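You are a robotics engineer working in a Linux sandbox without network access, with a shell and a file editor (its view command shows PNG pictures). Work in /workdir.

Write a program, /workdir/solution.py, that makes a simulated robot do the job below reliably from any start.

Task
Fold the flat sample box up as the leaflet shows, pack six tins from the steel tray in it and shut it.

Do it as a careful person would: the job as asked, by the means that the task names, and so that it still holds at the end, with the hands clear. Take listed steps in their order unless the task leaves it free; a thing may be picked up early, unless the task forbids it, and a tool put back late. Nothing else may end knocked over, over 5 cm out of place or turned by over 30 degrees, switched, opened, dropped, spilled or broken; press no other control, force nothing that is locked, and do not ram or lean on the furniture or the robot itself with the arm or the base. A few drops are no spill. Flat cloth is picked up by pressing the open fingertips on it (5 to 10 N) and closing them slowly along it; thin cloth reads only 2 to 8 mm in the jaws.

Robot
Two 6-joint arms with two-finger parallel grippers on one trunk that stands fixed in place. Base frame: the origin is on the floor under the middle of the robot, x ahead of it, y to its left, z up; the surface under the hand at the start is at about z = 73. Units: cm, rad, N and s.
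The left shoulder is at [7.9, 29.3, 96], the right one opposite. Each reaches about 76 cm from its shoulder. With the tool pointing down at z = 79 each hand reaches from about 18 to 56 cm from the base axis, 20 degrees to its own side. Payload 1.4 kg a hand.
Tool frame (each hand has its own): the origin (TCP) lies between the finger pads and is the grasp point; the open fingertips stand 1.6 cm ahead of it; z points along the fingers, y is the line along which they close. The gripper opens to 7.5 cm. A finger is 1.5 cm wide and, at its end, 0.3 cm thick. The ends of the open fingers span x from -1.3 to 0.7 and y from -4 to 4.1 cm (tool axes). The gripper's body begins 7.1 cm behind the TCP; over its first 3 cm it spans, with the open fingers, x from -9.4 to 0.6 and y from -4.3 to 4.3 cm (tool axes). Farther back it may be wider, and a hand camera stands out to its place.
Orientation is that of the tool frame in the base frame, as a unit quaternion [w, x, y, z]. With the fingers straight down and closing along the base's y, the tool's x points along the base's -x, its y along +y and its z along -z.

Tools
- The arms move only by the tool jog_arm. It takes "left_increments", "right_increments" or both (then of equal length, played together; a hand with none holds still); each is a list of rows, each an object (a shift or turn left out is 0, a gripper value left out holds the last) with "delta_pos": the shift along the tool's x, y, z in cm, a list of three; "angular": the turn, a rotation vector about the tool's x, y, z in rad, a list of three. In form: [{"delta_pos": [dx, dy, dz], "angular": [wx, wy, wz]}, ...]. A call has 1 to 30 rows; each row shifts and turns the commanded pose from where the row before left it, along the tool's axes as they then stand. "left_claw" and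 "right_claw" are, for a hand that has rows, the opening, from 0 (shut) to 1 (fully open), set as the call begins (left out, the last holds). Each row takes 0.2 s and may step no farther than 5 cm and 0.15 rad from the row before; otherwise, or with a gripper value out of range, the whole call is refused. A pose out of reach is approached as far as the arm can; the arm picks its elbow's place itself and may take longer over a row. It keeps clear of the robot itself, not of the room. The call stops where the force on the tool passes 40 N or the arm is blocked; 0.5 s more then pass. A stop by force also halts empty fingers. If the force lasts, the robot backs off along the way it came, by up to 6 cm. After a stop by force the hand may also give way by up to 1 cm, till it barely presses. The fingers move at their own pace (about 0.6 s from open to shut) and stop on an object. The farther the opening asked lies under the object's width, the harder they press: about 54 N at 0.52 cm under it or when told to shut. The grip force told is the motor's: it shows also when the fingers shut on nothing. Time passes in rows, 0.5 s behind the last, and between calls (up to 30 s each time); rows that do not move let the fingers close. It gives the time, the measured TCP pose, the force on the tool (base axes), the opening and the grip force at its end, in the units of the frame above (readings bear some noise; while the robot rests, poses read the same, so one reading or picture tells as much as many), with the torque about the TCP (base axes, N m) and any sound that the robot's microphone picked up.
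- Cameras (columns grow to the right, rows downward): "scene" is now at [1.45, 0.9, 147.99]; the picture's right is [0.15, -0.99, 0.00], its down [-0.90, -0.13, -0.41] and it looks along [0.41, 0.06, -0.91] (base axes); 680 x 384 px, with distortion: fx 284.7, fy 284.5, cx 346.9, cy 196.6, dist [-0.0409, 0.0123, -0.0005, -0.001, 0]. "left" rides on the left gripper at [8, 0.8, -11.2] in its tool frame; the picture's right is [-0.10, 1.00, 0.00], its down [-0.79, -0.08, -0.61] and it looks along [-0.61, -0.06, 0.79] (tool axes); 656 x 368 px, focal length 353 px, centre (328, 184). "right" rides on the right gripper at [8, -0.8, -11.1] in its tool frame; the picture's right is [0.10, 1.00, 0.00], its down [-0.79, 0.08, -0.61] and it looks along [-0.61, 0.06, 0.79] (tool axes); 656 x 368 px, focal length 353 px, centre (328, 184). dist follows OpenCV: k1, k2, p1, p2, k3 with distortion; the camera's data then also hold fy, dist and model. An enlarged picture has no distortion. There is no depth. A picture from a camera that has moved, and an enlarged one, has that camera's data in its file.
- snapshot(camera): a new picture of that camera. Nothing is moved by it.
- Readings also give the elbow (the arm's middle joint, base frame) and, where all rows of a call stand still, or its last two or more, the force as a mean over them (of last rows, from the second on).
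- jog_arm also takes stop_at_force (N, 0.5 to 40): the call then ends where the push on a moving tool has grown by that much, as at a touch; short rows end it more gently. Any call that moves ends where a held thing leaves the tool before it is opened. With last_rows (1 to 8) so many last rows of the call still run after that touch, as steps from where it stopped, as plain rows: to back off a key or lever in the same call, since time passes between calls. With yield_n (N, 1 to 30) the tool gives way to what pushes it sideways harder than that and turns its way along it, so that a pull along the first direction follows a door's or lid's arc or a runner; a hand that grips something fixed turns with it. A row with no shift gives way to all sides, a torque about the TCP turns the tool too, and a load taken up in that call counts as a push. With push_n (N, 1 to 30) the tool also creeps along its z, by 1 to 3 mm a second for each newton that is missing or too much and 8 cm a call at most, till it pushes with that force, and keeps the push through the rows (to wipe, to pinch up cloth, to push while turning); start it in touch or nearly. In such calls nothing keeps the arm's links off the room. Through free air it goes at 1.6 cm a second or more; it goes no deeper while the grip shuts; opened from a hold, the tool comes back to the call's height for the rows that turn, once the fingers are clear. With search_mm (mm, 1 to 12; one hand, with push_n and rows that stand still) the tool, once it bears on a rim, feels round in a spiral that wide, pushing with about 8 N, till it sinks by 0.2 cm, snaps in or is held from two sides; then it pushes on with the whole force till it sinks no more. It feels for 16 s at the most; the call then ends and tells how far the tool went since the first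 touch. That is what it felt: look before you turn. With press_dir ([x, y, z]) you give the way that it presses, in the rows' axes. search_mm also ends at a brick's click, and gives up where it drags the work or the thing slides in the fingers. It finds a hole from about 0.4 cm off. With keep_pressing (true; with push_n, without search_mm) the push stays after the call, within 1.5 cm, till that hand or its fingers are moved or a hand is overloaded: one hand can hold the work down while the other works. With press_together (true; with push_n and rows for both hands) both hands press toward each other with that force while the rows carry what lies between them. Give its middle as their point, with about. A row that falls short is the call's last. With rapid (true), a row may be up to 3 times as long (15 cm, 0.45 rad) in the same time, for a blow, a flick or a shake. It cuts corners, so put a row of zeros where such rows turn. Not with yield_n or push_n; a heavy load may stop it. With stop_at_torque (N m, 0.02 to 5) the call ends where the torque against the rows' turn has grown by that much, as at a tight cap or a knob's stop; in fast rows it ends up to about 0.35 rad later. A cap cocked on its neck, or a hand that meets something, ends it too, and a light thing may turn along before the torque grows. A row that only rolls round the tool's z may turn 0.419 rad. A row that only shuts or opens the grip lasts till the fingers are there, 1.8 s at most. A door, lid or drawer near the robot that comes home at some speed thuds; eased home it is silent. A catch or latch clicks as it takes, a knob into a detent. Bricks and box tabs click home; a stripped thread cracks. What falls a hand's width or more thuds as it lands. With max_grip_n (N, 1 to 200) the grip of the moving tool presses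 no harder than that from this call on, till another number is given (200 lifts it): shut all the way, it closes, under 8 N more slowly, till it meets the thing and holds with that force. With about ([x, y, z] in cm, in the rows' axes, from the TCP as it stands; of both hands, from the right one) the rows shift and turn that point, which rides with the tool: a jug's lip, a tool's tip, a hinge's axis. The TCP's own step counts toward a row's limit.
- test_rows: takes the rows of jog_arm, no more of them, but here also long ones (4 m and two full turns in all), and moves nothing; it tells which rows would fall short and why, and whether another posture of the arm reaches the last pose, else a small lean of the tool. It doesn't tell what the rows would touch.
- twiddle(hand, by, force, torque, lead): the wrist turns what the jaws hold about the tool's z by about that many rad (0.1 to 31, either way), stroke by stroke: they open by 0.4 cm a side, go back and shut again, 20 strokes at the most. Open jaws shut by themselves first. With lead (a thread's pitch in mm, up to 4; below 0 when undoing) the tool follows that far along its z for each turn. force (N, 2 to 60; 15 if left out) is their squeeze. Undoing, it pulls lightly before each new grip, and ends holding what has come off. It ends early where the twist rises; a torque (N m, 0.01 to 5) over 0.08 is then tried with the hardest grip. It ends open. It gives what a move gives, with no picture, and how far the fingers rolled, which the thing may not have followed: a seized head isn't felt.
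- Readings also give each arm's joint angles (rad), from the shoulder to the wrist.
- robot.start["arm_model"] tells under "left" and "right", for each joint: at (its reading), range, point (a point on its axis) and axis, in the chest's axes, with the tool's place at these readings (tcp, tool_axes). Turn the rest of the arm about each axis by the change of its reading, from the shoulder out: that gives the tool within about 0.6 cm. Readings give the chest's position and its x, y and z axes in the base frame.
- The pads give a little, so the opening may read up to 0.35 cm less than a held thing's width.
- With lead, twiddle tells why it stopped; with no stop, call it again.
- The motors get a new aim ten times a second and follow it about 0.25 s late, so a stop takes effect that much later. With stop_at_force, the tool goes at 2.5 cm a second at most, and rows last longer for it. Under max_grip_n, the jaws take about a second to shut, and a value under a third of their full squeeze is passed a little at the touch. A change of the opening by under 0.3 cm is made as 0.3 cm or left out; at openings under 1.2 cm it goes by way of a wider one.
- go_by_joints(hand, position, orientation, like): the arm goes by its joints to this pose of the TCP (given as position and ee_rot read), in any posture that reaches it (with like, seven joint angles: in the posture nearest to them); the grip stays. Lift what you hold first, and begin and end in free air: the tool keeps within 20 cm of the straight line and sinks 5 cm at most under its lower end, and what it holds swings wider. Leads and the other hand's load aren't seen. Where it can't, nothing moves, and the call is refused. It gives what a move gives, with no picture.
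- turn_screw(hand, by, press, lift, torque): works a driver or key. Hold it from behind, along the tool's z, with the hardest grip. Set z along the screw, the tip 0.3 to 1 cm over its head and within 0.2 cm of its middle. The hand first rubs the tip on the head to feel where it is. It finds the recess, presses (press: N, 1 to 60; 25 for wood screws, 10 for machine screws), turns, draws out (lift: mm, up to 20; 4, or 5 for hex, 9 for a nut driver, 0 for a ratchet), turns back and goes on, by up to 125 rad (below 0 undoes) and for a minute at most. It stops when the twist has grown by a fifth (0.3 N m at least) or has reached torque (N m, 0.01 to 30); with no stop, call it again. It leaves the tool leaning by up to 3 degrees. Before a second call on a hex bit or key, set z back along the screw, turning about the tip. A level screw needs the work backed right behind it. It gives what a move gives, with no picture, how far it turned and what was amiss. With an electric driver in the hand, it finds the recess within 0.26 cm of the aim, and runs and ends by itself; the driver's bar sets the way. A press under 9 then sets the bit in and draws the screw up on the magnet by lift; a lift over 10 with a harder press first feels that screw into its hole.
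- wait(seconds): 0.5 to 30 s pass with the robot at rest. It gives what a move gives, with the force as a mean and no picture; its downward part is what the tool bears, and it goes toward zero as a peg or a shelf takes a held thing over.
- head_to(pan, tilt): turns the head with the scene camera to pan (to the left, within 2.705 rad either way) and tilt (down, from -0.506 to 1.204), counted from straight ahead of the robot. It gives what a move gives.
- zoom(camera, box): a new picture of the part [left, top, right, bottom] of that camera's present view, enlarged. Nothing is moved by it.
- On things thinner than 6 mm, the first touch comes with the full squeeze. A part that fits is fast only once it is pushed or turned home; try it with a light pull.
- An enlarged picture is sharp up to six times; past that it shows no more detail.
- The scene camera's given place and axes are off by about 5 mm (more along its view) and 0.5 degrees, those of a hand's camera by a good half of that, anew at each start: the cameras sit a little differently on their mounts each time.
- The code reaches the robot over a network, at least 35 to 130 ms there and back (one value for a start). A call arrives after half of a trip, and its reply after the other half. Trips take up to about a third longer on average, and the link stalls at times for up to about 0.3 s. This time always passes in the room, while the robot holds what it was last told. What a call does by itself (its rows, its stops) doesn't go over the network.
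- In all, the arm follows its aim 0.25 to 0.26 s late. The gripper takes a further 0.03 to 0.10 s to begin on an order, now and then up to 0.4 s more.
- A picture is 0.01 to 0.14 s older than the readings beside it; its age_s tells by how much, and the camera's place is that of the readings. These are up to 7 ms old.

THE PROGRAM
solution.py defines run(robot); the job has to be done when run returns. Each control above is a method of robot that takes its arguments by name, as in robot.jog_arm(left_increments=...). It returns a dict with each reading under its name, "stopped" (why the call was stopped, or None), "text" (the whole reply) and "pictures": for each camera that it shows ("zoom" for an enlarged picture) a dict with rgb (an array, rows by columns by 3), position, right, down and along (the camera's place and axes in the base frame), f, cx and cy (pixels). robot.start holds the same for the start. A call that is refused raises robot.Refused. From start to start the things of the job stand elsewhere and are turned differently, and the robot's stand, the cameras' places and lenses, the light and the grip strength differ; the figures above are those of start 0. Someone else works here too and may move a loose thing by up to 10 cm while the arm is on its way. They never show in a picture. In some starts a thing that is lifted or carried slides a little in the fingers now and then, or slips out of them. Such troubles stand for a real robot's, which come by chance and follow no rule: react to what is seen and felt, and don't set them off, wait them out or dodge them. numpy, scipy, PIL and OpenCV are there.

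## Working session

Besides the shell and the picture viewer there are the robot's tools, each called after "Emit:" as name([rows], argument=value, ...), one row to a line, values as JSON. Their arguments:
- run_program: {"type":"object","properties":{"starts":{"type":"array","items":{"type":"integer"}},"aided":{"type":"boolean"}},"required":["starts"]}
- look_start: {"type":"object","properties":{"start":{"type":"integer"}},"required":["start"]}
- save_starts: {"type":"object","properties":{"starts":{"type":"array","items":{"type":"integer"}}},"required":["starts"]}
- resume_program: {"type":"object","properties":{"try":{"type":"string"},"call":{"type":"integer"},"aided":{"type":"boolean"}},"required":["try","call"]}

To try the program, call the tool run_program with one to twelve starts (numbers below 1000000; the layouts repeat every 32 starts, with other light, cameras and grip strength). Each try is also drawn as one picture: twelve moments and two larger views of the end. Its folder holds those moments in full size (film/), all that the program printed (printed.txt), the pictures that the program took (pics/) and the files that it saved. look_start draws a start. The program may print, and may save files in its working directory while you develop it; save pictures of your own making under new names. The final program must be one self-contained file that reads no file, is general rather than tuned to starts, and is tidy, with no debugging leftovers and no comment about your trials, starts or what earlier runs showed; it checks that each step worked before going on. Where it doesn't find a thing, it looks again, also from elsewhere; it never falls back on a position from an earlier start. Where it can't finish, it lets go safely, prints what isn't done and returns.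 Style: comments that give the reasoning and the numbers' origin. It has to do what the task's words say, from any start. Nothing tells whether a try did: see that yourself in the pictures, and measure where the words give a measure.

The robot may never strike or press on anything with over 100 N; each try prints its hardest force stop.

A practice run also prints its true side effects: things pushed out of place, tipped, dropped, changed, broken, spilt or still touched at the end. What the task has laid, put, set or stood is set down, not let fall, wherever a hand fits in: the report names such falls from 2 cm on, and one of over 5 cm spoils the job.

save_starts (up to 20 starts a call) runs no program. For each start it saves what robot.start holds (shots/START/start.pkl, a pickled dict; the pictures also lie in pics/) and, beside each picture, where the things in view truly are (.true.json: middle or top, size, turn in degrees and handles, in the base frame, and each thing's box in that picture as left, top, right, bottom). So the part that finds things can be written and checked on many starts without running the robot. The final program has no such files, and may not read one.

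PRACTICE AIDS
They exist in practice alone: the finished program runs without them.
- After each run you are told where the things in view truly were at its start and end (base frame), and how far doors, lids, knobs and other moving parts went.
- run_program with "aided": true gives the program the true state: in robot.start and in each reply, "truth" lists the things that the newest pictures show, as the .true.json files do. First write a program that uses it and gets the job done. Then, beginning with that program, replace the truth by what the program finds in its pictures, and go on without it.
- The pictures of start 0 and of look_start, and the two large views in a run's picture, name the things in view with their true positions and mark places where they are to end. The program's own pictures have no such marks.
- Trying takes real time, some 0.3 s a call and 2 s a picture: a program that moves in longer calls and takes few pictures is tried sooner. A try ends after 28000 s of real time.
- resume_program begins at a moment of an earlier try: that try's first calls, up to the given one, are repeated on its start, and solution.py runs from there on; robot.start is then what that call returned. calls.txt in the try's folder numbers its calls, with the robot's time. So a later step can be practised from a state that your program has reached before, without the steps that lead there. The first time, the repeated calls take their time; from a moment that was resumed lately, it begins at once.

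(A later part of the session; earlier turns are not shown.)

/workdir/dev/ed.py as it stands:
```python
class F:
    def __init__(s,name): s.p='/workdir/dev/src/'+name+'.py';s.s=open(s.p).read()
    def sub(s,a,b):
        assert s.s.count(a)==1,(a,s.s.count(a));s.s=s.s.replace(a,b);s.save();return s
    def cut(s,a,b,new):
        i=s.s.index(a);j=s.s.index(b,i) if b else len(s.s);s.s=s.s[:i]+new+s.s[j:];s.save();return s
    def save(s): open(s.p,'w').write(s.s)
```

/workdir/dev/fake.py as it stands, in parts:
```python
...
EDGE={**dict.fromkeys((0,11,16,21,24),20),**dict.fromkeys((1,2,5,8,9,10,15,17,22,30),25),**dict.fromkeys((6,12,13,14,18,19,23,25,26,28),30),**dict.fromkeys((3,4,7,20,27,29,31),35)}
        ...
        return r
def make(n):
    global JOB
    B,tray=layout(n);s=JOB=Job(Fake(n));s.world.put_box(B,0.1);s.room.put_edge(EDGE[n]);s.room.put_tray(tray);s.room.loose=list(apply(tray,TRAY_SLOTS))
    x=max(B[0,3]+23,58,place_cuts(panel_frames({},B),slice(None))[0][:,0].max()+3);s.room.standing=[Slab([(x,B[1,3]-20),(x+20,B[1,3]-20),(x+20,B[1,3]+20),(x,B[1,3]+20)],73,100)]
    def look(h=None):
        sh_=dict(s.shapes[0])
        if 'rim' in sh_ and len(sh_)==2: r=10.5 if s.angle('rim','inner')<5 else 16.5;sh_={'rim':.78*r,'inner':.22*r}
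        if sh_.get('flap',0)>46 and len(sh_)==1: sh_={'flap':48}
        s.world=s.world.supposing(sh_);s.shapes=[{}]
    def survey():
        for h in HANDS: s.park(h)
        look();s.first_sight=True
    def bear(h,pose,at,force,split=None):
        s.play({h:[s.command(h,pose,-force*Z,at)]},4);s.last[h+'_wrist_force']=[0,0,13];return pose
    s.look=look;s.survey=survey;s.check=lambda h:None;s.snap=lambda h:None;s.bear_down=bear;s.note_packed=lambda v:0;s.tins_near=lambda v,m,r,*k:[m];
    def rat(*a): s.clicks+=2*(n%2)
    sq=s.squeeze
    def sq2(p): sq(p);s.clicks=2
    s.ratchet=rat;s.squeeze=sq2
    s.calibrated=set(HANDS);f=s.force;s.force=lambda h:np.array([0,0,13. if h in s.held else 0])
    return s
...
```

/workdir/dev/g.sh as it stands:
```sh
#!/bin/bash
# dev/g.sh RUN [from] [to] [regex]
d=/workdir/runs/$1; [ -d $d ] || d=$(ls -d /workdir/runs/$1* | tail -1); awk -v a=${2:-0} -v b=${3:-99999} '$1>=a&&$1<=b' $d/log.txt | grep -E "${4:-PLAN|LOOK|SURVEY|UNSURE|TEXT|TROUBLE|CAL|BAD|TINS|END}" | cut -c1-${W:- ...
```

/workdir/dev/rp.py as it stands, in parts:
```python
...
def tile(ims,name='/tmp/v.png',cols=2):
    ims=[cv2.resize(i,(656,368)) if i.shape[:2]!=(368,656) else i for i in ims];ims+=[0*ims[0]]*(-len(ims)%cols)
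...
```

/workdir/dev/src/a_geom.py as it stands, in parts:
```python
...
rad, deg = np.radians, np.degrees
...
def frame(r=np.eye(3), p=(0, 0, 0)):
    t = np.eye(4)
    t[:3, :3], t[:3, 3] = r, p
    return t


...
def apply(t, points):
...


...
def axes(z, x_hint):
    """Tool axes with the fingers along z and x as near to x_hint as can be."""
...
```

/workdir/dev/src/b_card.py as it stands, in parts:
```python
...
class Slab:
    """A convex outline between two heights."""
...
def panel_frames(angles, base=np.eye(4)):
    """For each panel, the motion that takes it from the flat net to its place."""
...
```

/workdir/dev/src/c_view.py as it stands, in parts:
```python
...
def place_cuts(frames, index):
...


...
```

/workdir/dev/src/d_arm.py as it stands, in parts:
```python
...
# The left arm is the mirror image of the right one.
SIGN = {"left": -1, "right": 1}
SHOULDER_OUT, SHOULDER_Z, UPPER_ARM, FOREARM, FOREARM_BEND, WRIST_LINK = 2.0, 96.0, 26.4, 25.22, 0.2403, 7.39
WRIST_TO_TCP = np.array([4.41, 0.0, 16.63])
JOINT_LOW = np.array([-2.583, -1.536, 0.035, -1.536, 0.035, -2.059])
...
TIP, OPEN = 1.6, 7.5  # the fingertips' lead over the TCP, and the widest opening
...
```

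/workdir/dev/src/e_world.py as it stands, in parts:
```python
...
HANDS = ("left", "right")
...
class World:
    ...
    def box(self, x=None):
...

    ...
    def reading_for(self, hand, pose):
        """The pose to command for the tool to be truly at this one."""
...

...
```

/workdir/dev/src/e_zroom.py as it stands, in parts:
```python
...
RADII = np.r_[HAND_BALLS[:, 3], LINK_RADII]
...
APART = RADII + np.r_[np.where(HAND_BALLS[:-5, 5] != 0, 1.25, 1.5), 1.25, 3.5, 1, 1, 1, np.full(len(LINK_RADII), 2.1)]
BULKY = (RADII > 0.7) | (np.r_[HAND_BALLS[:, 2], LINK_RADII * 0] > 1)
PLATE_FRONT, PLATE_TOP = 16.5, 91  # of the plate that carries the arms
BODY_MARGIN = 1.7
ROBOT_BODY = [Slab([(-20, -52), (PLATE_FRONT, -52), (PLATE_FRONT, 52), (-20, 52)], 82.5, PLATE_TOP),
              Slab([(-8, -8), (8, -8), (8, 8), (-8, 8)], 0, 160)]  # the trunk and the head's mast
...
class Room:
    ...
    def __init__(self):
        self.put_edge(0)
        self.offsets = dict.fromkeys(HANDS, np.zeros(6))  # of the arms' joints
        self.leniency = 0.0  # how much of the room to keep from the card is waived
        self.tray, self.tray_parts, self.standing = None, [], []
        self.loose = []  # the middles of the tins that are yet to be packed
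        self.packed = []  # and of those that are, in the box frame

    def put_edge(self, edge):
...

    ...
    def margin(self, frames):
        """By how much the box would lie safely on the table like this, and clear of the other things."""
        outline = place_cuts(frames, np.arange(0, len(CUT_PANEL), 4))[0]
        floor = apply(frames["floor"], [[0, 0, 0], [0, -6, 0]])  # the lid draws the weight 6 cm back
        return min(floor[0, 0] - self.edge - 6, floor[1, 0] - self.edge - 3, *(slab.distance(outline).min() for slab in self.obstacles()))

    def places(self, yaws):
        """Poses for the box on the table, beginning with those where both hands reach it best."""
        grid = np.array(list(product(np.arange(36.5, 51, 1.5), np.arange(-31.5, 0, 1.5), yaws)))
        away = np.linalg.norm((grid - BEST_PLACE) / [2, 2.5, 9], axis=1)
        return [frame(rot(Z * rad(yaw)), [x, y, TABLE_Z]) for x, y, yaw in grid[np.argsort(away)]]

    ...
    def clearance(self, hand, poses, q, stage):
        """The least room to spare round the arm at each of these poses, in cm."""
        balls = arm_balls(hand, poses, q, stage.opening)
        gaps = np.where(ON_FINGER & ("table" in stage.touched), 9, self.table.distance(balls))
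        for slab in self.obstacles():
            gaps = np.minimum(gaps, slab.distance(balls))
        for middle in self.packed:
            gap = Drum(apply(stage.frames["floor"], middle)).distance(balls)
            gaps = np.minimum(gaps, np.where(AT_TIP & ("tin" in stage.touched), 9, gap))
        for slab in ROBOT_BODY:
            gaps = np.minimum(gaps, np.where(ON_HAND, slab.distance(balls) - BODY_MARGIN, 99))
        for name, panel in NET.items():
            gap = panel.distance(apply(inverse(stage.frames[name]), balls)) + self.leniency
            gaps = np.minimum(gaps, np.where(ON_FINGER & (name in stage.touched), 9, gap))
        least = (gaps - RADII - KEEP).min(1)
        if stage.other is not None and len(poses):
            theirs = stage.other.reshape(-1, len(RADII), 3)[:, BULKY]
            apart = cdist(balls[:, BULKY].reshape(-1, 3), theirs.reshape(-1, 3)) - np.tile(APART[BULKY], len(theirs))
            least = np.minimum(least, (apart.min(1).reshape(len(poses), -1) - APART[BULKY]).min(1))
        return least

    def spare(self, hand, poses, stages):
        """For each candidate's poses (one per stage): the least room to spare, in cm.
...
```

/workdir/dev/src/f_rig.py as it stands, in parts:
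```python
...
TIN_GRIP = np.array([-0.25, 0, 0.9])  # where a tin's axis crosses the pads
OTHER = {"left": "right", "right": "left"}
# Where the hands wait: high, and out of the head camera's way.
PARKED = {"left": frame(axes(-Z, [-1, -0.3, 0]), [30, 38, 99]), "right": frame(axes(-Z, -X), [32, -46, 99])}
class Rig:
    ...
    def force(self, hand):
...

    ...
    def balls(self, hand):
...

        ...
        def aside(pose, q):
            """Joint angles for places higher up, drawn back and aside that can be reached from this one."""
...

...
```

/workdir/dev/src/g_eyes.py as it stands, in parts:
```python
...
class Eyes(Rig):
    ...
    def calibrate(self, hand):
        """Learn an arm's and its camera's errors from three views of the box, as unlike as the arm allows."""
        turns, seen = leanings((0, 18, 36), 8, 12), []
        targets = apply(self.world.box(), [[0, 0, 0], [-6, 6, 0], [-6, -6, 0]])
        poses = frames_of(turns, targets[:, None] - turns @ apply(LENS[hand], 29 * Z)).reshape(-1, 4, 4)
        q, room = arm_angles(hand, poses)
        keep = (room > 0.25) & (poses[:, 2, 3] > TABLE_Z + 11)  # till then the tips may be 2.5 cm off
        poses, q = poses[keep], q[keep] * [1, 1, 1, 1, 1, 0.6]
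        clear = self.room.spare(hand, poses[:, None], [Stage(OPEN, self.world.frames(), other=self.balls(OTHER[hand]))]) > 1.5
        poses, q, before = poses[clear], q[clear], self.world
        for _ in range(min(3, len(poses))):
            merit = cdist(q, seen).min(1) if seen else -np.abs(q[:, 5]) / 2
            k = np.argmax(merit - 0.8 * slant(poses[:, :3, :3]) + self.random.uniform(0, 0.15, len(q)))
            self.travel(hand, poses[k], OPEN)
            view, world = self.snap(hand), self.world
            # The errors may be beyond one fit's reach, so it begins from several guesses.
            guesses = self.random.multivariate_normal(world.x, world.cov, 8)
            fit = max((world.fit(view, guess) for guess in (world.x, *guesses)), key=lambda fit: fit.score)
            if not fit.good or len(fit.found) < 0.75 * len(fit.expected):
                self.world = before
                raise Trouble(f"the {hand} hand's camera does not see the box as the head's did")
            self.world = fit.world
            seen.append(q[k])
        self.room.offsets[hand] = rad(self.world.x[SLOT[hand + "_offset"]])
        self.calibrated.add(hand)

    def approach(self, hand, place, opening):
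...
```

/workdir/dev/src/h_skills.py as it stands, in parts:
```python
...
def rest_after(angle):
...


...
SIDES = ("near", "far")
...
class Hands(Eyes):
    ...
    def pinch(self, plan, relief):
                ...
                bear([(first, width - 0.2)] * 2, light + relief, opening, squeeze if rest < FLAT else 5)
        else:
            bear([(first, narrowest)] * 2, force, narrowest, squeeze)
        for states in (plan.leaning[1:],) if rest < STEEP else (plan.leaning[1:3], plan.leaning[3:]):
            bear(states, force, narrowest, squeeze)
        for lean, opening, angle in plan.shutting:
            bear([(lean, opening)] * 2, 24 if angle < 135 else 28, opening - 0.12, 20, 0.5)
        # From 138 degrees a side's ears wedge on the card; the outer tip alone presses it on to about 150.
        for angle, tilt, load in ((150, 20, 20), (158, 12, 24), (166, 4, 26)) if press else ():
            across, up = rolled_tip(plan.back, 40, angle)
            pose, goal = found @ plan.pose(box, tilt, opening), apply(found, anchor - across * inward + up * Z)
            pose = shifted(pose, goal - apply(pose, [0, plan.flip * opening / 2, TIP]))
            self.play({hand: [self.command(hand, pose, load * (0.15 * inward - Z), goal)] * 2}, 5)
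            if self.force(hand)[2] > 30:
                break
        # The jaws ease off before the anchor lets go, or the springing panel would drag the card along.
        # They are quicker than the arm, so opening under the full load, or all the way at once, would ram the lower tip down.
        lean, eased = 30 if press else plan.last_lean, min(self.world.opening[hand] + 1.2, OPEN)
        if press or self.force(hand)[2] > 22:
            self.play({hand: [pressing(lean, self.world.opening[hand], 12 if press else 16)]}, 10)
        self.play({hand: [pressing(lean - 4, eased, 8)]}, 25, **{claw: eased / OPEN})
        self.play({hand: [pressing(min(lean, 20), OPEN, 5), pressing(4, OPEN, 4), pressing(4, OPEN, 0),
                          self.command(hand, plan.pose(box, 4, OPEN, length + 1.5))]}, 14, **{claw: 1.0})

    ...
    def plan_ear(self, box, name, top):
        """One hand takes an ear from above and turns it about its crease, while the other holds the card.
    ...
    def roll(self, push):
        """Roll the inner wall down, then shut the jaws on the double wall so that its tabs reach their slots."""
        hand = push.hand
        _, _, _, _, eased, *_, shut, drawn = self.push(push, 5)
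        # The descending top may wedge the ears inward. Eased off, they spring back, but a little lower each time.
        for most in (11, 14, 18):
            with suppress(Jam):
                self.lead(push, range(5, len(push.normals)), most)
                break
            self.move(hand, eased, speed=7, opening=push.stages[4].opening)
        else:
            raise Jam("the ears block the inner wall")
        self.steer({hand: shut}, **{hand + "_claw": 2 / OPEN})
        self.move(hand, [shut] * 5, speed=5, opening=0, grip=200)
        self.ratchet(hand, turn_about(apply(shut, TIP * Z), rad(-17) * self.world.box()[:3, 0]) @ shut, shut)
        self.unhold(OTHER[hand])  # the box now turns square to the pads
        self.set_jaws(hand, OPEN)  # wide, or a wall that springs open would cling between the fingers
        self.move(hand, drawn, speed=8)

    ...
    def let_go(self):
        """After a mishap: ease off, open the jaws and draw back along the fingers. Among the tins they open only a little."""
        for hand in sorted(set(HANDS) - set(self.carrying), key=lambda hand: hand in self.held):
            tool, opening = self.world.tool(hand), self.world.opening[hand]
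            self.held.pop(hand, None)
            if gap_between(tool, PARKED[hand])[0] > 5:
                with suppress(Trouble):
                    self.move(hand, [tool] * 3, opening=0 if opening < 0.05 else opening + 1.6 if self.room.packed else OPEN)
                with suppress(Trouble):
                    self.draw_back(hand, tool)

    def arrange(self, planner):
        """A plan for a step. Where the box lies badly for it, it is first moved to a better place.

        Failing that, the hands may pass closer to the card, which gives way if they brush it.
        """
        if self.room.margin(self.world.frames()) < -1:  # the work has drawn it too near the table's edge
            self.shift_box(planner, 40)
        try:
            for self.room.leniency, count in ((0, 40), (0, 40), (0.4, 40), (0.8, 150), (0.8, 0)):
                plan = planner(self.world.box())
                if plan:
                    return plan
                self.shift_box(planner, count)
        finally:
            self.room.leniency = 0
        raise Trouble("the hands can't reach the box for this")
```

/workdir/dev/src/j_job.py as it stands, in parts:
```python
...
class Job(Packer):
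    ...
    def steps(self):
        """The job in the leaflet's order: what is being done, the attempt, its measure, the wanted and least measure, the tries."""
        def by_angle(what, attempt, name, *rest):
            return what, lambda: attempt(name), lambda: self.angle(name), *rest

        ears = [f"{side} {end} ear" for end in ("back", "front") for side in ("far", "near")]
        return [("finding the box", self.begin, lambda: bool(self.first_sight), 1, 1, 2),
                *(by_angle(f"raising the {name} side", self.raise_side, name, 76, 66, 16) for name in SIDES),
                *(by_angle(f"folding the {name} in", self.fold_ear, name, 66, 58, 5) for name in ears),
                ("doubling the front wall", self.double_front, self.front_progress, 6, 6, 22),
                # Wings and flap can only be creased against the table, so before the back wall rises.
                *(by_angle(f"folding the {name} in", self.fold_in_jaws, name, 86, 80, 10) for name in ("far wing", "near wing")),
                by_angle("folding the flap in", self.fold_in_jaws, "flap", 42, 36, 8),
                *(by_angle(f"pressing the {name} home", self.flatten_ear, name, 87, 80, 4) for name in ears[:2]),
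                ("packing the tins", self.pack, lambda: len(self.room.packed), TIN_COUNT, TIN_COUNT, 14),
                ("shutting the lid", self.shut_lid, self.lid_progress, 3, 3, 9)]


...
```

```bash
cd /workdir; W=600 dev/g.sh 068_start16 433 492 . | sed -E 's/ (far|near)(B|W)=[-0-9\/]*//g; s/ tip / /' | cut -c1-170; echo; W=600 dev/g.sh 068_start17 391 408 . | sed -E 's/ (far|near)(B|W)=[-0-9\/]*//g; s/ tip / /' | cut -c1-170
```

```text
433 r 0.6,-5.0,0.1 z 0.23,0.10,-0.97 e 1.4,0.4,0.9 F -0,1,23 M 0.02,-0.26,0.03 w 0.0 39
434 l -1.4,16.5,10.1 z 0.37,-0.65,-0.66 e -0.1,-0.0,0.0 F 1,-2,1 M 0.07,0.00,0.00 w 4.97 0
435 check l 48/49 w0/91 s46 box 40.4,-22.5,4.2 39.4,-23.1,4.0 front=40/38 rim=53/56 inner=9/7 far=82/82 farF=85 near=82/82 nearF=84
436 l -0.3,14.2,5.9 z 0.37,-0.66,-0.66 e -0.3,0.1,0.2 F -3,4,3 M 0.03,0.04,-0.05 w 4.97 0
437 l 0.1,10.5,6.4 z 0.38,-0.66,-0.65 e -0.2,0.1,0.3 F -4,5,2 M -0.08,-0.08,-0.08 w 4.97 0
438 l 0.1,7.8,6.4 z 0.38,-0.66,-0.65 e -0.1,0.1,0.5 F -5,8,6 M 0.04,-0.08,0.02 w 4.36 0
439 l 0.5,5.8,6.9 z 0.39,-0.68,-0.62 e 0.4,-0.7,1.4 F -2,5,8 M 0.15,-0.01,-0.01 w 4.75 0
440 l 0.5,6.0,6.7 z 0.39,-0.68,-0.63 e 0.9,-1.3,2.1 F 2,2,7 M -0.05,-0.07,0.04 w 4.72 0
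441 l 0.4,5.4,6.3 z 0.39,-0.58,-0.72 e 1.5,-2.3,3.0 F -2,9,19 M 0.18,-0.10,0.07 w 4.97 0
442 l 0.4,6.0,6.7 z 0.40,-0.67,-0.62 e 0.4,-0.6,0.8 F 3,-3,1 M 0.05,-0.00,0.04 w 4.64 0
443 l 0.5,5.4,6.5 z 0.39,-0.58,-0.71 e 1.0,-1.3,2.0 F -2,8,11 M 0.05,-0.07,0.06 w 4.93 0
444 l 0.4,5.1,6.1 z 0.38,-0.59,-0.71 e 1.4,-2.3,3.0 F -3,7,19 M 0.16,-0.13,0.09 w 4.9 0
445 l 0.4,5.9,6.9 z 0.40,-0.67,-0.63 e 0.4,-0.6,0.9 F 3,-3,1 M 0.06,-0.02,-0.02 w 4.93 0
446 l 0.3,5.2,6.3 z 0.39,-0.59,-0.71 e 0.9,-1.5,2.1 F -3,8,11 M 0.06,-0.06,0.02 w 4.93 0
447 l 0.4,5.2,6.2 z 0.38,-0.59,-0.71 e 1.4,-2.4,3.1 F -1,6,17 M 0.23,-0.08,0.11 w 4.9 0
448 l 0.3,4.4,5.5 z 0.38,-0.53,-0.75 e 1.9,-4.1,4.1 F -1,5,22 M 0.06,-0.11,0.06 w 4.86 0
449 l -0.2,6.9,5.6 z 0.38,-0.64,-0.66 e -0.2,0.3,-0.3 F -0,2,-2 M -0.06,-0.02,0.10 w 4.68 1
449 TROUBLE the ears block the inner wall ['double_front', 'roll_front', 'roll']
450 l -0.4,6.8,5.6 z 0.38,-0.64,-0.67 e -0.2,0.0,-0.0 F 2,-4,-3 M 0.02,0.01,-0.04 w 7.49 0
451 l -1.8,9.2,10.0 z 0.38,-0.65,-0.66 e -0.1,-0.1,0.2 F 3,-3,-2 M -0.05,-0.03,0.07 w 7.49 0
452 r 1.2,-5.0,0.3 z 0.23,0.10,-0.97 e 0.1,-0.0,0.2 F 3,0,2 M 0.04,-0.00,-0.03 w 0.0 39
453 r 0.4,-5.5,4.9 z 0.22,0.10,-0.97 e 0.2,-0.1,-0.0 F 1,0,-2 M 0.04,-0.02,-0.02 w 0.0 39
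454 l -6.0,61.1,24.6 z 0.01,-0.00,-1.00 e -0.1,-0.0,0.2 F 3,1,1 M -0.02,-0.06,0.03 w 7.49 0
455 r -10.0,-22.6,24.5 z 0.00,-0.00,-1.00 e 0.2,0.1,0.1 F -3,2,-2 M 0.02,-0.03,-0.01 w 0.0 38
457 SURVEY  229/233 w7/791 s221 r209 box 41.0,-22.8,3.9 39.4,-23.1,4.0 front=57 rim=57 inner=12 far=71 farF=86 near=69/70 nearF=85
458 TINS 6 edge 21.0 tray 42,29,8 stand ['56,-52,94,7'] loose 6 packed []
458 STEP doubling the front wall t=699 real=1333
458 PLAN left m0.1 z 0.4,-0.7,-0.7 | at 0,-5,2 z 0.2,0.1,-1.0
459 r 0.7,-5.1,3.7 z 0.24,0.10,-0.97 e 0.0,-0.4,0.2 F -2,-1,3 M -0.06,-0.01,0.05 w 0.0 39
460 check r 93/97 w0/415 s89 box 40.9,-22.5,4.2 39.4,-23.1,4.0 front=57/56 rim=57 inner=11/11 far=70/70 farF=86/86 near=68/70 nearF=85
461 r 0.7,-5.2,1.1 z 0.23,0.10,-0.97 e -0.1,-0.6,0.1 F -0,-1,2 M -0.02,0.04,0.01 w 0.0 39
462 r 0.7,-5.0,0.5 z 0.23,0.10,-0.97 e -0.0,-0.4,0.2 F -2,-0,2 M 0.04,0.08,0.04 w 0.0 39
463 r 0.7,-5.0,0.3 z 0.23,0.10,-0.97 e -0.0,-0.4,0.2 F -2,-0,4 M 0.01,-0.06,0.08 w 0.0 39
464 r 0.7,-5.0,0.3 z 0.23,0.10,-0.97 e -0.0,-0.4,0.3 F -6,-3,12 M 0.04,-0.13,0.09 w 0.0 39
465 r 0.5,-5.2,0.1 z 0.22,0.09,-0.97 e 1.3,0.2,0.8 F 1,0,22 M 0.06,-0.23,0.02 w 0.0 38
466 l -1.6,13.6,10.6 z 0.38,-0.65,-0.66 e -0.3,-0.1,0.2 F -1,1,2 M 0.06,-0.00,-0.01 w 4.97 0
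467 check l 30/40 w0/86 s22 box 40.9,-22.5,4.0 39.4,-23.1,4.0 front=57/56 rim=57/58 inner=11/11 far=70/70 farF=86 near=68/70 nearF=85
468 l -0.5,11.5,6.4 z 0.37,-0.65,-0.66 e -0.5,0.1,0.3 F -2,3,2 M 0.06,0.09,-0.03 w 4.97 0
469 l 0.2,9.9,6.1 z 0.38,-0.64,-0.67 e -0.3,0.0,0.5 F -3,5,2 M -0.06,-0.04,-0.05 w 4.97 0
470 l 0.1,7.8,6.1 z 0.38,-0.64,-0.67 e -0.3,-0.1,0.5 F -4,6,2 M -0.08,-0.06,0.00 w 4.46 0
471 l -0.0,6.2,5.5 z 0.38,-0.64,-0.67 e -0.3,-0.2,0.6 F -2,6,4 M -0.01,-0.01,-0.07 w 5.08 1
472 l 0.0,5.7,5.2 z 0.37,-0.57,-0.74 e -0.2,-0.5,0.9 F -4,6,3 M -0.12,-0.05,-0.04 w 5.08 0
473 l 0.2,5.3,4.8 z 0.37,-0.49,-0.79 e -0.0,-1.1,1.5 F -4,8,8 M -0.38,-0.04,-0.05 w 4.79 0
474 l 0.1,5.4,4.5 z 0.38,-0.50,-0.78 e 0.1,-1.7,1.9 F -4,6,11 M -0.49,-0.07,-0.05 w 4.79 1
475 l -0.0,5.4,4.2 z 0.37,-0.42,-0.83 e 0.2,-2.3,2.8 F -5,11,28 M -0.65,-0.11,0.00 w 4.43 6
476 l -0.3,6.5,5.3 z 0.38,-0.63,-0.68 e -0.2,0.1,0.1 F 4,-3,-2 M -0.01,0.00,0.10 w 5.11 0
477 l -0.2,5.9,5.2 z 0.36,-0.56,-0.74 e -0.4,-0.0,0.3 F -2,3,1 M -0.11,0.01,-0.03 w 5.11 0
478 l -0.0,5.4,4.7 z 0.38,-0.50,-0.78 e -0.4,-0.5,0.9 F -4,6,6 M -0.07,0.02,-0.04 w 4.82 1
479 l 0.1,5.6,4.3 z 0.37,-0.49,-0.79 e -0.3,-0.8,1.2 F -6,8,9 M -0.29,-0.13,0.01 w 4.86 2
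480 l -0.0,5.6,3.9 z 0.37,-0.41,-0.83 e -0.2,-1.2,1.8 F -6,11,17 M -0.71,-0.04,-0.02 w 4.25 0
481 l -0.1,6.5,5.1 z 0.38,-0.63,-0.68 e -0.2,0.1,-0.1 F 4,-4,-2 M 0.08,0.00,0.03 w 5.08 0
482 l -0.2,6.0,5.2 z 0.37,-0.56,-0.74 e -0.3,0.1,0.0 F -4,8,2 M -0.09,-0.01,-0.04 w 5.08 0
483 l -0.0,5.4,4.7 z 0.38,-0.49,-0.78 e -0.3,-0.3,0.6 F -3,5,3 M -0.12,0.02,-0.02 w 4.75 0
484 l 0.2,5.7,4.2 z 0.38,-0.48,-0.79 e -0.1,-0.6,0.7 F -4,3,4 M -0.17,-0.08,0.03 w 4.75 0
485 l -0.0,5.7,3.3 z 0.37,-0.40,-0.84 e -0.1,-0.8,0.8 F -4,7,5 M -0.17,0.01,0.02 w 4.28 0
486 l 0.2,5.9,2.9 z 0.38,-0.26,-0.89 e 0.1,-1.2,1.2 F -4,7,7 M -0.24,-0.03,0.06 w 3.35 1
487 l 0.3,6.0,2.7 z 0.38,-0.26,-0.89 e 0.4,-1.5,1.3 F -4,6,8 M -0.18,-0.12,-0.02 w 3.35 2
488 l 0.4,6.4,1.8 z 0.39,-0.12,-0.91 e 0.7,-1.9,1.0 F 3,-7,3 M -0.08,-0.05,-0.02 w 2.41 2
489 l 0.3,6.6,1.8 z 0.39,-0.14,-0.91 e 1.0,-2.5,0.7 F 5,-9,1 M -0.01,-0.12,0.02 w 2.12 7
490 l 0.2,6.3,2.3 z 0.39,-0.15,-0.91 e 0.2,-1.0,0.2 F -1,4,-3 M -0.38,-0.07,-0.07 w 1.87 44
491 l -0.0,7.2,2.1 z 0.40,-0.37,-0.84 e -0.0,-0.1,0.1 F 3,-14,-3 M 1.83,0.01,0.07 w 2.02 54
492 l -0.1,7.1,2.1 z 0.40,-0.37,-0.84 e -0.1,-0.1,0.1 F 4,-13,-2 M 1.83,0.00,0.08 w 2.02 53

391 r 0.5,-4.9,0.0 z 0.23,0.10,-0.97 e 1.5,0.5,1.0 F 1,-0,25 M 0.03,0.22,0.03 w 0.0 40
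392 l -1.1,16.9,9.8 z 0.38,-0.65,-0.66 e 0.3,0.3,-0.2 F 1,-0,2 M 0.09,-0.03,0.00 w 4.95 0
393 check l 55/58 w0/86 s52 box 40.5,-21.3,5.0 41.8,-21.3,4.0 front=41/41 rim=48/48 inner=5/6 far=82/81 farF=84 near=86/82 nearF=85
394 l -0.1,14.4,5.6 z 0.37,-0.66,-0.66 e 0.0,0.1,-0.1 F -2,4,3 M 0.01,0.03,-0.04 w 4.95 0
395 l 0.1,10.6,6.2 z 0.38,-0.65,-0.66 e 0.2,0.3,-0.2 F -3,5,3 M -0.01,-0.06,-0.03 w 4.95 0
396 l -0.0,7.9,6.2 z 0.38,-0.65,-0.66 e 0.1,0.2,-0.1 F 1,3,1 M -0.06,-0.04,-0.05 w 4.44 0
397 l -0.1,6.7,5.9 z 0.37,-0.65,-0.66 e 0.1,0.3,0.0 F -3,8,4 M -0.04,-0.07,-0.01 w 4.76 0
398 l -0.1,5.8,5.2 z 0.37,-0.57,-0.74 e 0.1,-0.1,0.4 F -4,8,6 M -0.01,0.04,-0.03 w 5.06 0
399 l -0.1,5.7,4.3 z 0.37,-0.48,-0.79 e 0.0,-0.2,0.7 F -1,5,9 M -0.03,0.10,-0.06 w 4.76 0
400 l 0.1,6.0,2.9 z 0.37,-0.39,-0.84 e 0.2,-0.4,0.6 F -2,2,6 M -0.02,0.11,-0.09 w 4.28 1
401 l 0.1,6.3,2.4 z 0.38,-0.25,-0.89 e 0.3,-0.5,0.6 F -4,8,7 M -0.05,0.03,-0.04 w 3.33 2
402 l 0.2,6.7,2.2 z 0.38,-0.12,-0.92 e 0.5,-0.6,0.8 F -4,8,7 M -0.02,0.06,-0.00 w 2.46 3
403 l 0.3,7.0,2.1 z 0.39,-0.12,-0.92 e 0.8,-1.0,0.9 F 3,-5,9 M 0.15,-0.02,0.02 w 2.07 6
404 l 0.4,7.0,2.2 z 0.38,-0.13,-0.91 e 0.4,-0.3,0.3 F 3,-4,4 M -0.38,-0.14,0.02 w 1.86 52
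405 l 0.3,7.1,2.4 z 0.39,-0.38,-0.84 e 0.4,-0.3,0.3 F 1,-6,5 M 1.72,0.35,-0.12 w 1.98 56
406 l 0.3,7.0,2.3 z 0.39,-0.38,-0.84 e 0.3,-0.3,0.4 F 4,-9,6 M 1.82,0.50,-0.15 w 1.98 56
407 l -0.0,7.2,2.0 z 0.37,-0.13,-0.92 e 1.1,-1.7,1.7 F -2,6,16 M -0.25,-0.04,-0.24 w 1.36 50
408 l 0.1,7.1,2.2 z 0.37,-0.12,-0.92 e 0.2,-0.2,0.3 F -5,11,6 M -0.37,-0.09,-0.17 w 1.31 49
```

```bash
cd /workdir; grep -n -A12 "def fold_ear" dev/src_bak_066/j_job.py; grep -n "EAR_TOP" dev/src_bak_06*/*.py; for r in runs/066_*; do echo "$r: $(sort $r/printed.txt | uniq -c | sort -rn | cut -c1-110 | head -4 | tr '\n' ';')"; done; for r in runs/06[0-5]_*; do echo "$r: $(grep -c block $r/printed.txt) $(grep -E 'check' $r/log.txt | grep -E ' rim=[3-7][0-9]' | head -1 | grep -oE '(far|near)F?=[-0-9/]*' | tr '\n' ' ')"; done
```

```text
77:    def fold_ear(self, name):
78-        top = EAR_TOP if "front" in name else 165
79-        turn, place = self.arrange(lambda box: self.plan_ear(box, name, top))
80-        self.hold(OTHER[turn.hand], place, 18)
81-        self.expect({name: rest_after(top) - 10, NET[name].parent: 84})
82-        self.turn(turn)
83-        self.look(turn.hand)
84-
85-    def front_progress(self):
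86-        """0: the front wall is flat; 1: its end is lifted; 2: it leans; 3: its top is bent over; 4: it is doubled;
87-        5: its tabs have clicked; 6: they are pressed home."""
88-        front, bend = self.angle("front"), self.angle("rim", "inner")
89-        if front > 80 and bend > 160:
dev/src_bak_066/j_job.py:11:EAR_TOP = 165
dev/src_bak_066/j_job.py:78:        top = EAR_TOP if "front" in name else 165
dev/src_bak_068/j_job.py:11:EAR_TOP = 165  # from there an ear springs back to about 80 degrees
dev/src_bak_068/j_job.py:80:        turn, place = self.arrange(lambda box: self.plan_ear(box, name, EAR_TOP))
dev/src_bak_068/j_job.py:82:        self.expect({name: rest_after(EAR_TOP) - 10, NET[name].parent: 84})
runs/066_start1:       1 While shutting the lid: the box is not as it was.;      1 While folding the near wing in: stopped in row 1 (right hand): the force on the tool passed its limit ;      1 Failed at finding the box. Not done: shutting the lid.;
runs/066_start11:       6 While packing the tins: a tin is not where it was.;      2 While packing the tins: a pose was out of reach.;      1 Failed at packing the tins. Not done: packing the tins; shutting the lid.;
runs/066_start12:       6 While packing the tins: a pose was out of reach.;      1 While packing the tins: a tin is not where it was.;      1 While packing the tins: a finger came down on something.;      1 Failed at packing the tins. Not done: packing the tins; shutting the lid.;
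runs/066_start15:       1 While shutting the lid: the box is not as it was.;      1 While raising the far side: stopped in row 1 (right hand): the force on the tool passed its limit at 4;      1 Failed at finding the box. Not done: shutting the lid.;
runs/066_start16:      10 While folding the near wing in: a pose was out of reach.;      1 While folding the far back ear in: the hands can't reach the box for this.;      1 Failed at folding the near wing in. Not done: folding the near wing in; folding the flap in; pressing ;
runs/066_start21:       7 While packing the tins: no loose tin is within reach.;      1 While raising the near side: stopped in row 1 (right hand): the force on the tool passed its limit at ;      1 While packing the tins: a pose was out of reach.;      1 While folding the near wing in: stopped in row 1 (right hand): the force on the tool passed its limit ;
runs/066_start27:       3 While folding the far back ear in: the hands can't reach the box for this.;      1 While raising the near side: stopped in row 2 (right hand): the force on the tool passed its limit at ;      1 While raising the far side: stopped in row 6 (right hand): the force on the tool passed its limit at 4;      1 While raising the far side: stopped in row 5 (right hand): the force on the tool passed its limit at 4;
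runs/066_start28:       6 While packing the tins: no loose tin is within reach.;      1 While packing the tins: a tin is not where it was.;      1 Failed at packing the tins. Not done: packing the tins; shutting the lid.;
runs/066_start3:       2 While raising the far side: stopped in row 1 (right hand): the force on the tool passed its limit at 4;      1 While packing the tins: a finger came down on something.;      1 While folding the flap in: stopped in row 2 (right hand): the force on the tool passed its limit at 40;      1 The box is folded, holds six tins and is shut.;
runs/066_start5:       5 While folding the far front ear in: a pose was out of reach.;      1 While raising the far side: stopped in row 3 (right hand): the force on the tool passed its limit at 4;      1 Failed at folding the far front ear in. Not done: folding the far front ear in; folding the near front;
runs/066_start7:       1 While shutting the lid: the box is not as it was.;      1 While raising the near side: stopped in row 2 (right hand): the force on the tool passed its limit at ;      1 While packing the tins: the tin came down on something.;      1 Failed at finding the box. Not done: shutting the lid.;
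runs/066_start8:       2 While shutting the lid: the box is not as it was.;      2 While packing the tins: stopped in row 2 (left hand): the force on the tool passed its limit at 40 N (;      1 While raising the near side: stopped in row 2 (right hand): the force on the tool passed its limit at ;      1 While raising the near side: stopped in row 1 (right hand): the force on the tool passed its limit at ;
runs/060_start12: 0 far=79/80 farF=76/77 near=83/79 nearF=83/82 
runs/061_start11: 0 far=83/83 farF=81/82 near=83/83 nearF=83 
runs/062_start11: 0 
runs/063_start11: 0 far=81/81 farF=81 near=80/80 nearF=80/82 
runs/064_start11: 0 far=80/81 farF=81 near=84/80 nearF=81/81 
runs/065_start0: 0 far=81/80 farF=83 near=82/80 nearF=85/86 
runs/065_start10: 0 far=82/82 farF=81/81 near=78/78 nearF=85/85 
runs/065_start13: 1 far=82/81 farF=84 near=81/81 nearF=86/86 
runs/065_start14: 0 far=81/80 farF=83/84 near=84/81 nearF=85/85 
runs/065_start19: 0 far=82/81 farF=77/81 near=81/81 nearF=85/86 
runs/065_start2: 0 far=79/80 farF=77/83 near=83/82 nearF=85/84 
runs/065_start20: 0 far=78 farF=72/80 near=84/80 nearF=82/84 
runs/065_start23: 0 far=79/79 farF=82 near=83/81 nearF=86/86 
runs/065_start30: 0 far=80/79 farF=76/77 near=79/80 nearF=84/85 
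runs/065_start4: 0 far=81/80 farF=82 near=82/81 nearF=85/85 
runs/065_start6: 0 far=81/80 farF=84 near=82/81 nearF=85/86 
runs/065_start9: 0 
```

```bash
cd /workdir; grep -h -oE "\(row [0-9]+: [^;]*;" runs/06[5678]_*/log.txt | sed -E 's/row [0-9]+//' | sort | uniq -c; grep -l "meet the other" runs/06[5678]_*/log.txt; cat dev/src/a_geom.py; sed -n '/^class World/,/def fit/p' dev/src/e_world.py | head -120
```

```text
      1 (: joint 4 at its end (1 is at the shoulder);
      7 (: the arm can't take that pose from this posture;
      3 (: the arm is stretched;
      1 (: the arm would meet the other arm;
     17 (: the arm would meet the robot's body;
runs/068_start27/log.txt
import re
from contextlib import suppress
from copy import copy
from itertools import islice, permutations, product

import cv2
import numpy as np
from scipy.optimize import linear_sum_assignment
from scipy.spatial.distance import cdist
from scipy.spatial.transform import Rotation

X, Y, Z = np.eye(3)
rad, deg = np.radians, np.degrees


def unit(v):
    v = np.asarray(v, float)
    return v / np.linalg.norm(v, axis=-1, keepdims=True)


def rot(v):
    """Rotation matrix of a rotation vector."""
    angle = float(np.linalg.norm(v))
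    if angle < 1e-12:
        return np.eye(3)
    x, y, z = np.asarray(v) / angle
    k = np.array([[0, -z, y], [z, 0, -x], [-y, x, 0]])
    return np.eye(3) + np.sin(angle) * k + (1 - np.cos(angle)) * k @ k


def rotvec(m):
    return Rotation.from_matrix(m).as_rotvec()


def frame(r=np.eye(3), p=(0, 0, 0)):
    t = np.eye(4)
    t[:3, :3], t[:3, 3] = r, p
    return t


def inverse(t):
    return frame(t[:3, :3].T, -t[:3, :3].T @ t[:3, 3])


def yaw_of(t):
    return np.arctan2(t[1, 0], t[0, 0])


def apply(t, points):
    return np.asarray(points, float) @ t[:3, :3].T + t[:3, 3]


def turn_about(point, v):
    """The rigid motion that turns by the rotation vector v about a point."""
    r = rot(v)
    return frame(r, point - r @ point)


def axes(z, x_hint):
    """Tool axes with the fingers along z and x as near to x_hint as can be."""
    z = unit(z)
    x = unit(x_hint - z * (z @ np.asarray(x_hint, float)))
    return np.column_stack([x, np.cross(z, x), z])
class World:
    """A Kalman filter over the box, its creases, and the errors of arms and cameras."""

    def __init__(self):
        spread = np.zeros(SLOT["right_mount"][-1] + 1)
        spread[SLOT["box"]] = 1
        spread[SLOT["creases"]] = 0.3
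        spread[SLOT["scene_mount"]] = [0.5, 0.5, 0.8, 0.5, 0.5, 0.5]
        for hand in HANDS:
            spread[SLOT[hand + "_offset"]] = [1.0, 1.3, 1.5, 3.0, 2.0, 2.0]
            spread[SLOT[hand + "_play"]] = PLAY
            spread[SLOT[hand + "_mount"]] = [0.2, 0.2, 0.25, 0.3, 0.3, 0.3]
        self.x, self.cov = np.zeros(len(spread)), np.diag(spread ** 2)
        self.joints, self.opening = {}, {}
        self.locked = ()  # creases that can no longer move

    def assume(self, name, value, spread):
        """Forget what was known of a part of the state, and take this instead."""
        slots = SLOT[name]
        self.cov[slots, :] = self.cov[:, slots] = 0
        self.cov[slots, slots] = np.square(spread)
        self.x[slots] = value

    def doubt(self, name, spread):
        self.cov[SLOT[name], SLOT[name]] += np.square(spread)

    def put_box(self, pose, shift):
        """The box lies on the table within about shift cm of this pose."""
        self.assume("box", [*pose[:2, 3], 0, 0, 0, deg(yaw_of(pose))], [shift, shift, 0.03, 0.1, 0.1, 1 + 2.5 * shift])

    def supposing(self, shape, pose=None, shift=0.6, wander=3.0):
        """A copy in which some creases are about at the angles of shape, and the box about at pose.

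        The other folded creases may have wandered by so many degrees, as they do whenever the card is handled.
        """
        world = copy(self)
        world.x, world.cov = self.x.copy(), self.cov.copy()
        for name, angle in self.angles().items():
            if name in self.locked:
                continue
            if name in shape:
                world.assume(name, shape[name], 2.5 if name in ("rim", "inner") else 5)
            else:
                k = SLOT[name][0]
                world.cov[k, k] = max(world.cov[k, k], (wander if abs(angle) > 3 else 0.3) ** 2)
        if pose is not None:
            world.put_box(pose, shift)
        return world

    def locking(self, shape):
        """A copy in which some creases are at the angles of shape for good."""
        world = self.supposing({})
        for name, angle in shape.items():
            world.assume(name, angle, 0.5)
        world.locked = tuple(shape)
        return world

    def note_readings(self, reply):
        for hand in HANDS:
            q = np.delete(reply[hand + "_joint angles"], 2)
            # The play is new after about half a radian of travel.
            keep = np.exp(-np.abs(q - self.joints.get(hand, q)) / 0.5)
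            slots = SLOT[hand + "_play"]
            self.x[slots] *= keep
            self.cov[slots, :] *= keep[:, None]
            self.cov[:, slots] *= keep
            self.cov[slots, slots] += PLAY ** 2 * (1 - keep ** 2)
            self.joints[hand], self.opening[hand] = q, reply[hand + "_grip_width"]

    def box(self, x=None):
        b = (self.x if x is None else x)[SLOT["box"]]
        return frame(rot(Z * rad(b[5])) @ rot(rad([b[3], b[4], 0])), b[:3] + TABLE_Z * Z)

    def angles(self, x=None):
        return dict(zip(CREASES, (self.x if x is None else x)[SLOT["creases"]]))

    def frames(self, x=None):
        return panel_frames(self.angles(x), self.box(x))

    def joint_error(self, hand, q, x):
        return rad(x[SLOT[hand + "_offset"]] + x[SLOT[hand + "_play"]] + sag(hand, q))

    def true_joints(self, hand, x=None):
        return self.joints[hand] + self.joint_error(hand, self.joints[hand], self.x if x is None else x)

    def tool(self, hand, x=None):
        """Where the tool truly is."""
        return arm_chain(hand, self.true_joints(hand, x))[0]

    def reading_for(self, hand, pose):
        """The pose to command for the tool to be truly at this one."""
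        q = arm_angles(hand, pose)[0]
        return arm_chain(hand, q - self.joint_error(hand, q, self.x))[0] @ inverse(arm_chain(hand, q)[0]) @ pose

    def pose_for(self, hand, reading):
        q = arm_angles(hand, reading)[0]
        return arm_chain(hand, q + self.joint_error(hand, q, self.x))[0] @ inverse(arm_chain(hand, q)[0]) @ reading

    def camera(self, view, x=None):
        x = self.x if x is None else x
        mount = x[SLOT[view.camera + "_mount"]]
        if view.camera == "scene":
            return frame(rot(rad(mount[3:])) @ view.pose[:3, :3], view.pose[:3, 3] + mount[:3])
        return self.tool(view.camera, x) @ LENS[view.camera] @ frame(rot(rad(mount[3:])), mount[:3])

    def view(self, camera, picture):
        """A picture taken at the last readings, with the arms masked out."""
        view = View(camera, picture)
        pose = self.camera(view)
        for hand in HANDS:
            pieces = arm_pieces(hand, self.true_joints(hand), self.opening[hand])
            for piece in pieces[:5] if hand == camera else pieces:
                view.hide(piece, pose, grow=12 if hand == camera else 3)
        return view

    def edge_slopes(self, view, x, index, normal):
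        """Pixels of these edge points, and how they move along their normals with the state."""
        frames, pose = self.frames(x), self.camera(view, x)
        points = place_cuts(frames, index)[0]
        pixels = view.project(points, pose)
```

```bash
cd /workdir; cat > dev/t.py <<'E'
exec(open('/workdir/dev/ed.py').read())
f=F('e_zroom')
f.sub('''        self.leniency = 0.0  # how much of the room to keep from the card is waived
''','''        self.astray = dict.fromkeys(HANDS, np.zeros(3))  # by how much the robot misplaces each hand over the box
        self.leniency = 0.0  # how much of the room to keep from the card and the table's edge is waived
''')
f.sub('''        return min(floor[0, 0] - self.edge - 6, floor[1, 0] - self.edge - 3, *(slab''','''        edge = self.edge - 2 * self.leniency
        return min(floor[0, 0] - edge - 6, floor[1, 0] - edge - 3, *(slab''')
f.cut('''        if stage.other is not None and len(poses):''','''        return least

    def spare''','''        if stage.other is not None and len(poses):  # truly, the arms may be a little closer than the robot lets them seem
            theirs = stage.other.reshape(-1, len(RADII), 3)[:, BULKY]
            for shift, slack in ((0, 1.0), (self.astray[hand] - self.astray[OTHER[hand]], 0)):
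                apart = cdist(balls[:, BULKY].reshape(-1, 3) + shift, theirs.reshape(-1, 3)) - np.tile(APART[BULKY], len(theirs))
                least = np.minimum(least, (apart.min(1).reshape(len(poses), -1) - APART[BULKY]).min(1) + slack)
''')
f.sub("np.arange(-31.5, 0, 1.5)","np.arange(-33, 0, 1.5)")
f.sub("BODY_MARGIN = 1.7\n","BODY_MARGIN = 1.7  # beyond the room that the hand keeps from all else\n")
F('f_rig').sub('''OTHER = {"left": "right", "right": "left"}
''','')
F('d_arm').sub('''SIGN = {"left": -1, "right": 1}
''','''SIGN = {"left": -1, "right": 1}
OTHER = {"left": "right", "right": "left"}
''')
F('g_eyes').sub('''        self.calibrated.add(hand)
''','''        over = frame(axes(-Z, -X), self.world.box()[:3, 3] + [-3, 8 - 8 * SIGN[hand], 4])
        self.room.astray[hand] = apply(self.world.reading_for(hand, over), -8 * Z) - apply(over, -8 * Z)
        self.calibrated.add(hand)
''')
f=F('h_skills')
f.sub('''((0, 40), (0, 40), (0.4, 40), (0.8, 150), (0.8, 0))''','''((0, 40), (0, 40), (0.4, 40), (0.8, 400), (0.8, 0))''')
f.sub('''        for angle, tilt, load in ((150, 20, 20), (158, 12, 24), (166, 4, 26)) if press else ():''','''        for angle, tilt, load in ((150, 20, 20), (158, 12, 24), (166, 4, 26), (169, 2, 30)) if press else ():''')
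f.sub('''            if self.force(hand)[2] > 30:
                break
        # The jaws ease''','''            if self.force(hand)[2] > (30 if angle < 160 else 25):
                break
        # The jaws ease''')
f.sub('''        # The descending top may wedge the ears inward. Eased off, they spring back, but a little lower each time.
        for most in (11, 14, 18):
''','''        # The descending top may drag the ears inward. Eased off, they spring part of the way back.
        for most in np.array([11, 14, 18]) + 4 * min(self.setbacks, 2):
''')
f.sub('''        """After a mishap: ease off, open the jaws and draw back along the fingers. Among the tins they open only a little."""''','''        """After a mishap: ease off, open the jaws and draw back along the fingers.

        From a grip on a panel and among the tins they open only a little, so as to push nothing aside.
        """''')
f.sub('''opening=0 if opening < 0.05 else opening + 1.6 if self.room.packed else OPEN)''','''opening=0 if opening < 0.05 else opening + 1.6 if self.room.packed or opening < 0.5 else OPEN)''')
f=F('j_job')
f.sub('''EAR_TOP = 165  # from there an ear springs back to about 80 degrees
''','''# How far the ears are bent. The front ones then rest at about 70 degrees, and so lie sprung against their wall once it stands.
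EAR_TOP = {"front": 143, "back": 165}
''')
f.sub('''        turn, place = self.arrange(lambda box: self.plan_ear(box, name, EAR_TOP))''','''        top = EAR_TOP[name.split()[1]]
        turn, place = self.arrange(lambda box: self.plan_ear(box, name, top))''')
f.sub("rest_after(EAR_TOP) - 10","rest_after(top) - 10")
f.sub("self.raise_side, name, 76, 66, 16)","self.raise_side, name, 78, 66, 16)")
f.sub("self.fold_ear, name, 66, 58, 5)","self.fold_ear, name, 60, 54, 6)")
f=F('../fake')
f.sub("s.room.put_edge(EDGE[n]);","s.room.put_edge(EDGE[n]+RNG.uniform(-0.5,1));")
f.sub("def make(n):\n    global JOB\n","def make(n):\n    global JOB\n    RNG=np.random.default_rng(n+int(os.environ.get('SEED',0))*100)\n")
f.sub("x=max(B[0,3]+23,58,place_cuts(panel_frames({},B),slice(None))[0][:,0].max()+3);s.room.standing=[Slab([(x,B[1,3]-20),(x+20,B[1,3]-20),(x+20,B[1,3]+20),(x,B[1,3]+20)],73,100)]",
"""x=max(EDGE[n]+35,place_cuts(panel_frames({},B),slice(None))[0][:,0].max()+1.5);s.room.standing=[Slab([(x,B[1,3]-28),(x+20,B[1,3]-38),(x+20,B[1,3]+17),(x,B[1,3]+14)],73,100)]
    for h in HANDS:
        s.room.offsets[h]=rad(RNG.normal([0,-1,1,-3,0,2*SIGN[h]],[1.2,1,1,2.2,1.5,2]));s.room.astray[h]=RNG.normal(0,[1,1.2,0.7])""")
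f.sub("        if sh_.get('flap',0)>46","        for k in SIDES:\n            if sh_.get(k,0)>78 and s.clicks<2 and 'front' not in sh_: sh_[k]=80\n        if sh_.get('flap',0)>46")
E
python3 dev/t.py; grep -n "HANDS =" dev/src/*.py; (timeout 560 python3 dev/fake.py a 27 29 3 4 7 20 31 26 28 13 19 & timeout 560 python3 dev/fake.py b 16 11 21 24 0 30 1 2 6 14 25; wait)
```

```text
dev/src/e_world.py:5:HANDS = ("left", "right")
27 e 35 51,-24,-28 OK 528 calls 69s ['dr44.0,-21.0,-28.0', 'sr44.0,-21.0,6.0', 'sr42.5,-22.5,6.0', 'sr44.0,-21.0,13.0', 'sr44.0,-21.0,-1.0', 'sr44.0,-21.0,6.0'] []
29 e 35 52,-13,-3 OK 520 calls 27s ['dr44.0,-21.0,-3.0', 'sr42.5,-21.0,-8.0', 'sr42.5,-21.0,6.0', 'sr42.5,-22.5,13.0', 'sr42.5,-21.0,6.0'] []
3 e 35 49,-10,2 OK 546 calls 33s ['dr44.0,-21.0,2.0', 'sr42.5,-21.0,-8.0', 'sr42.5,-21.0,6.0', 'sr42.5,-22.5,6.0', 'sr42.5,-21.0,13.0', 'sr42.5,-21.0,6.0', 'sr42.5,-21.0,13.0', 'sr42.5,-21.0,6.0'] []
```

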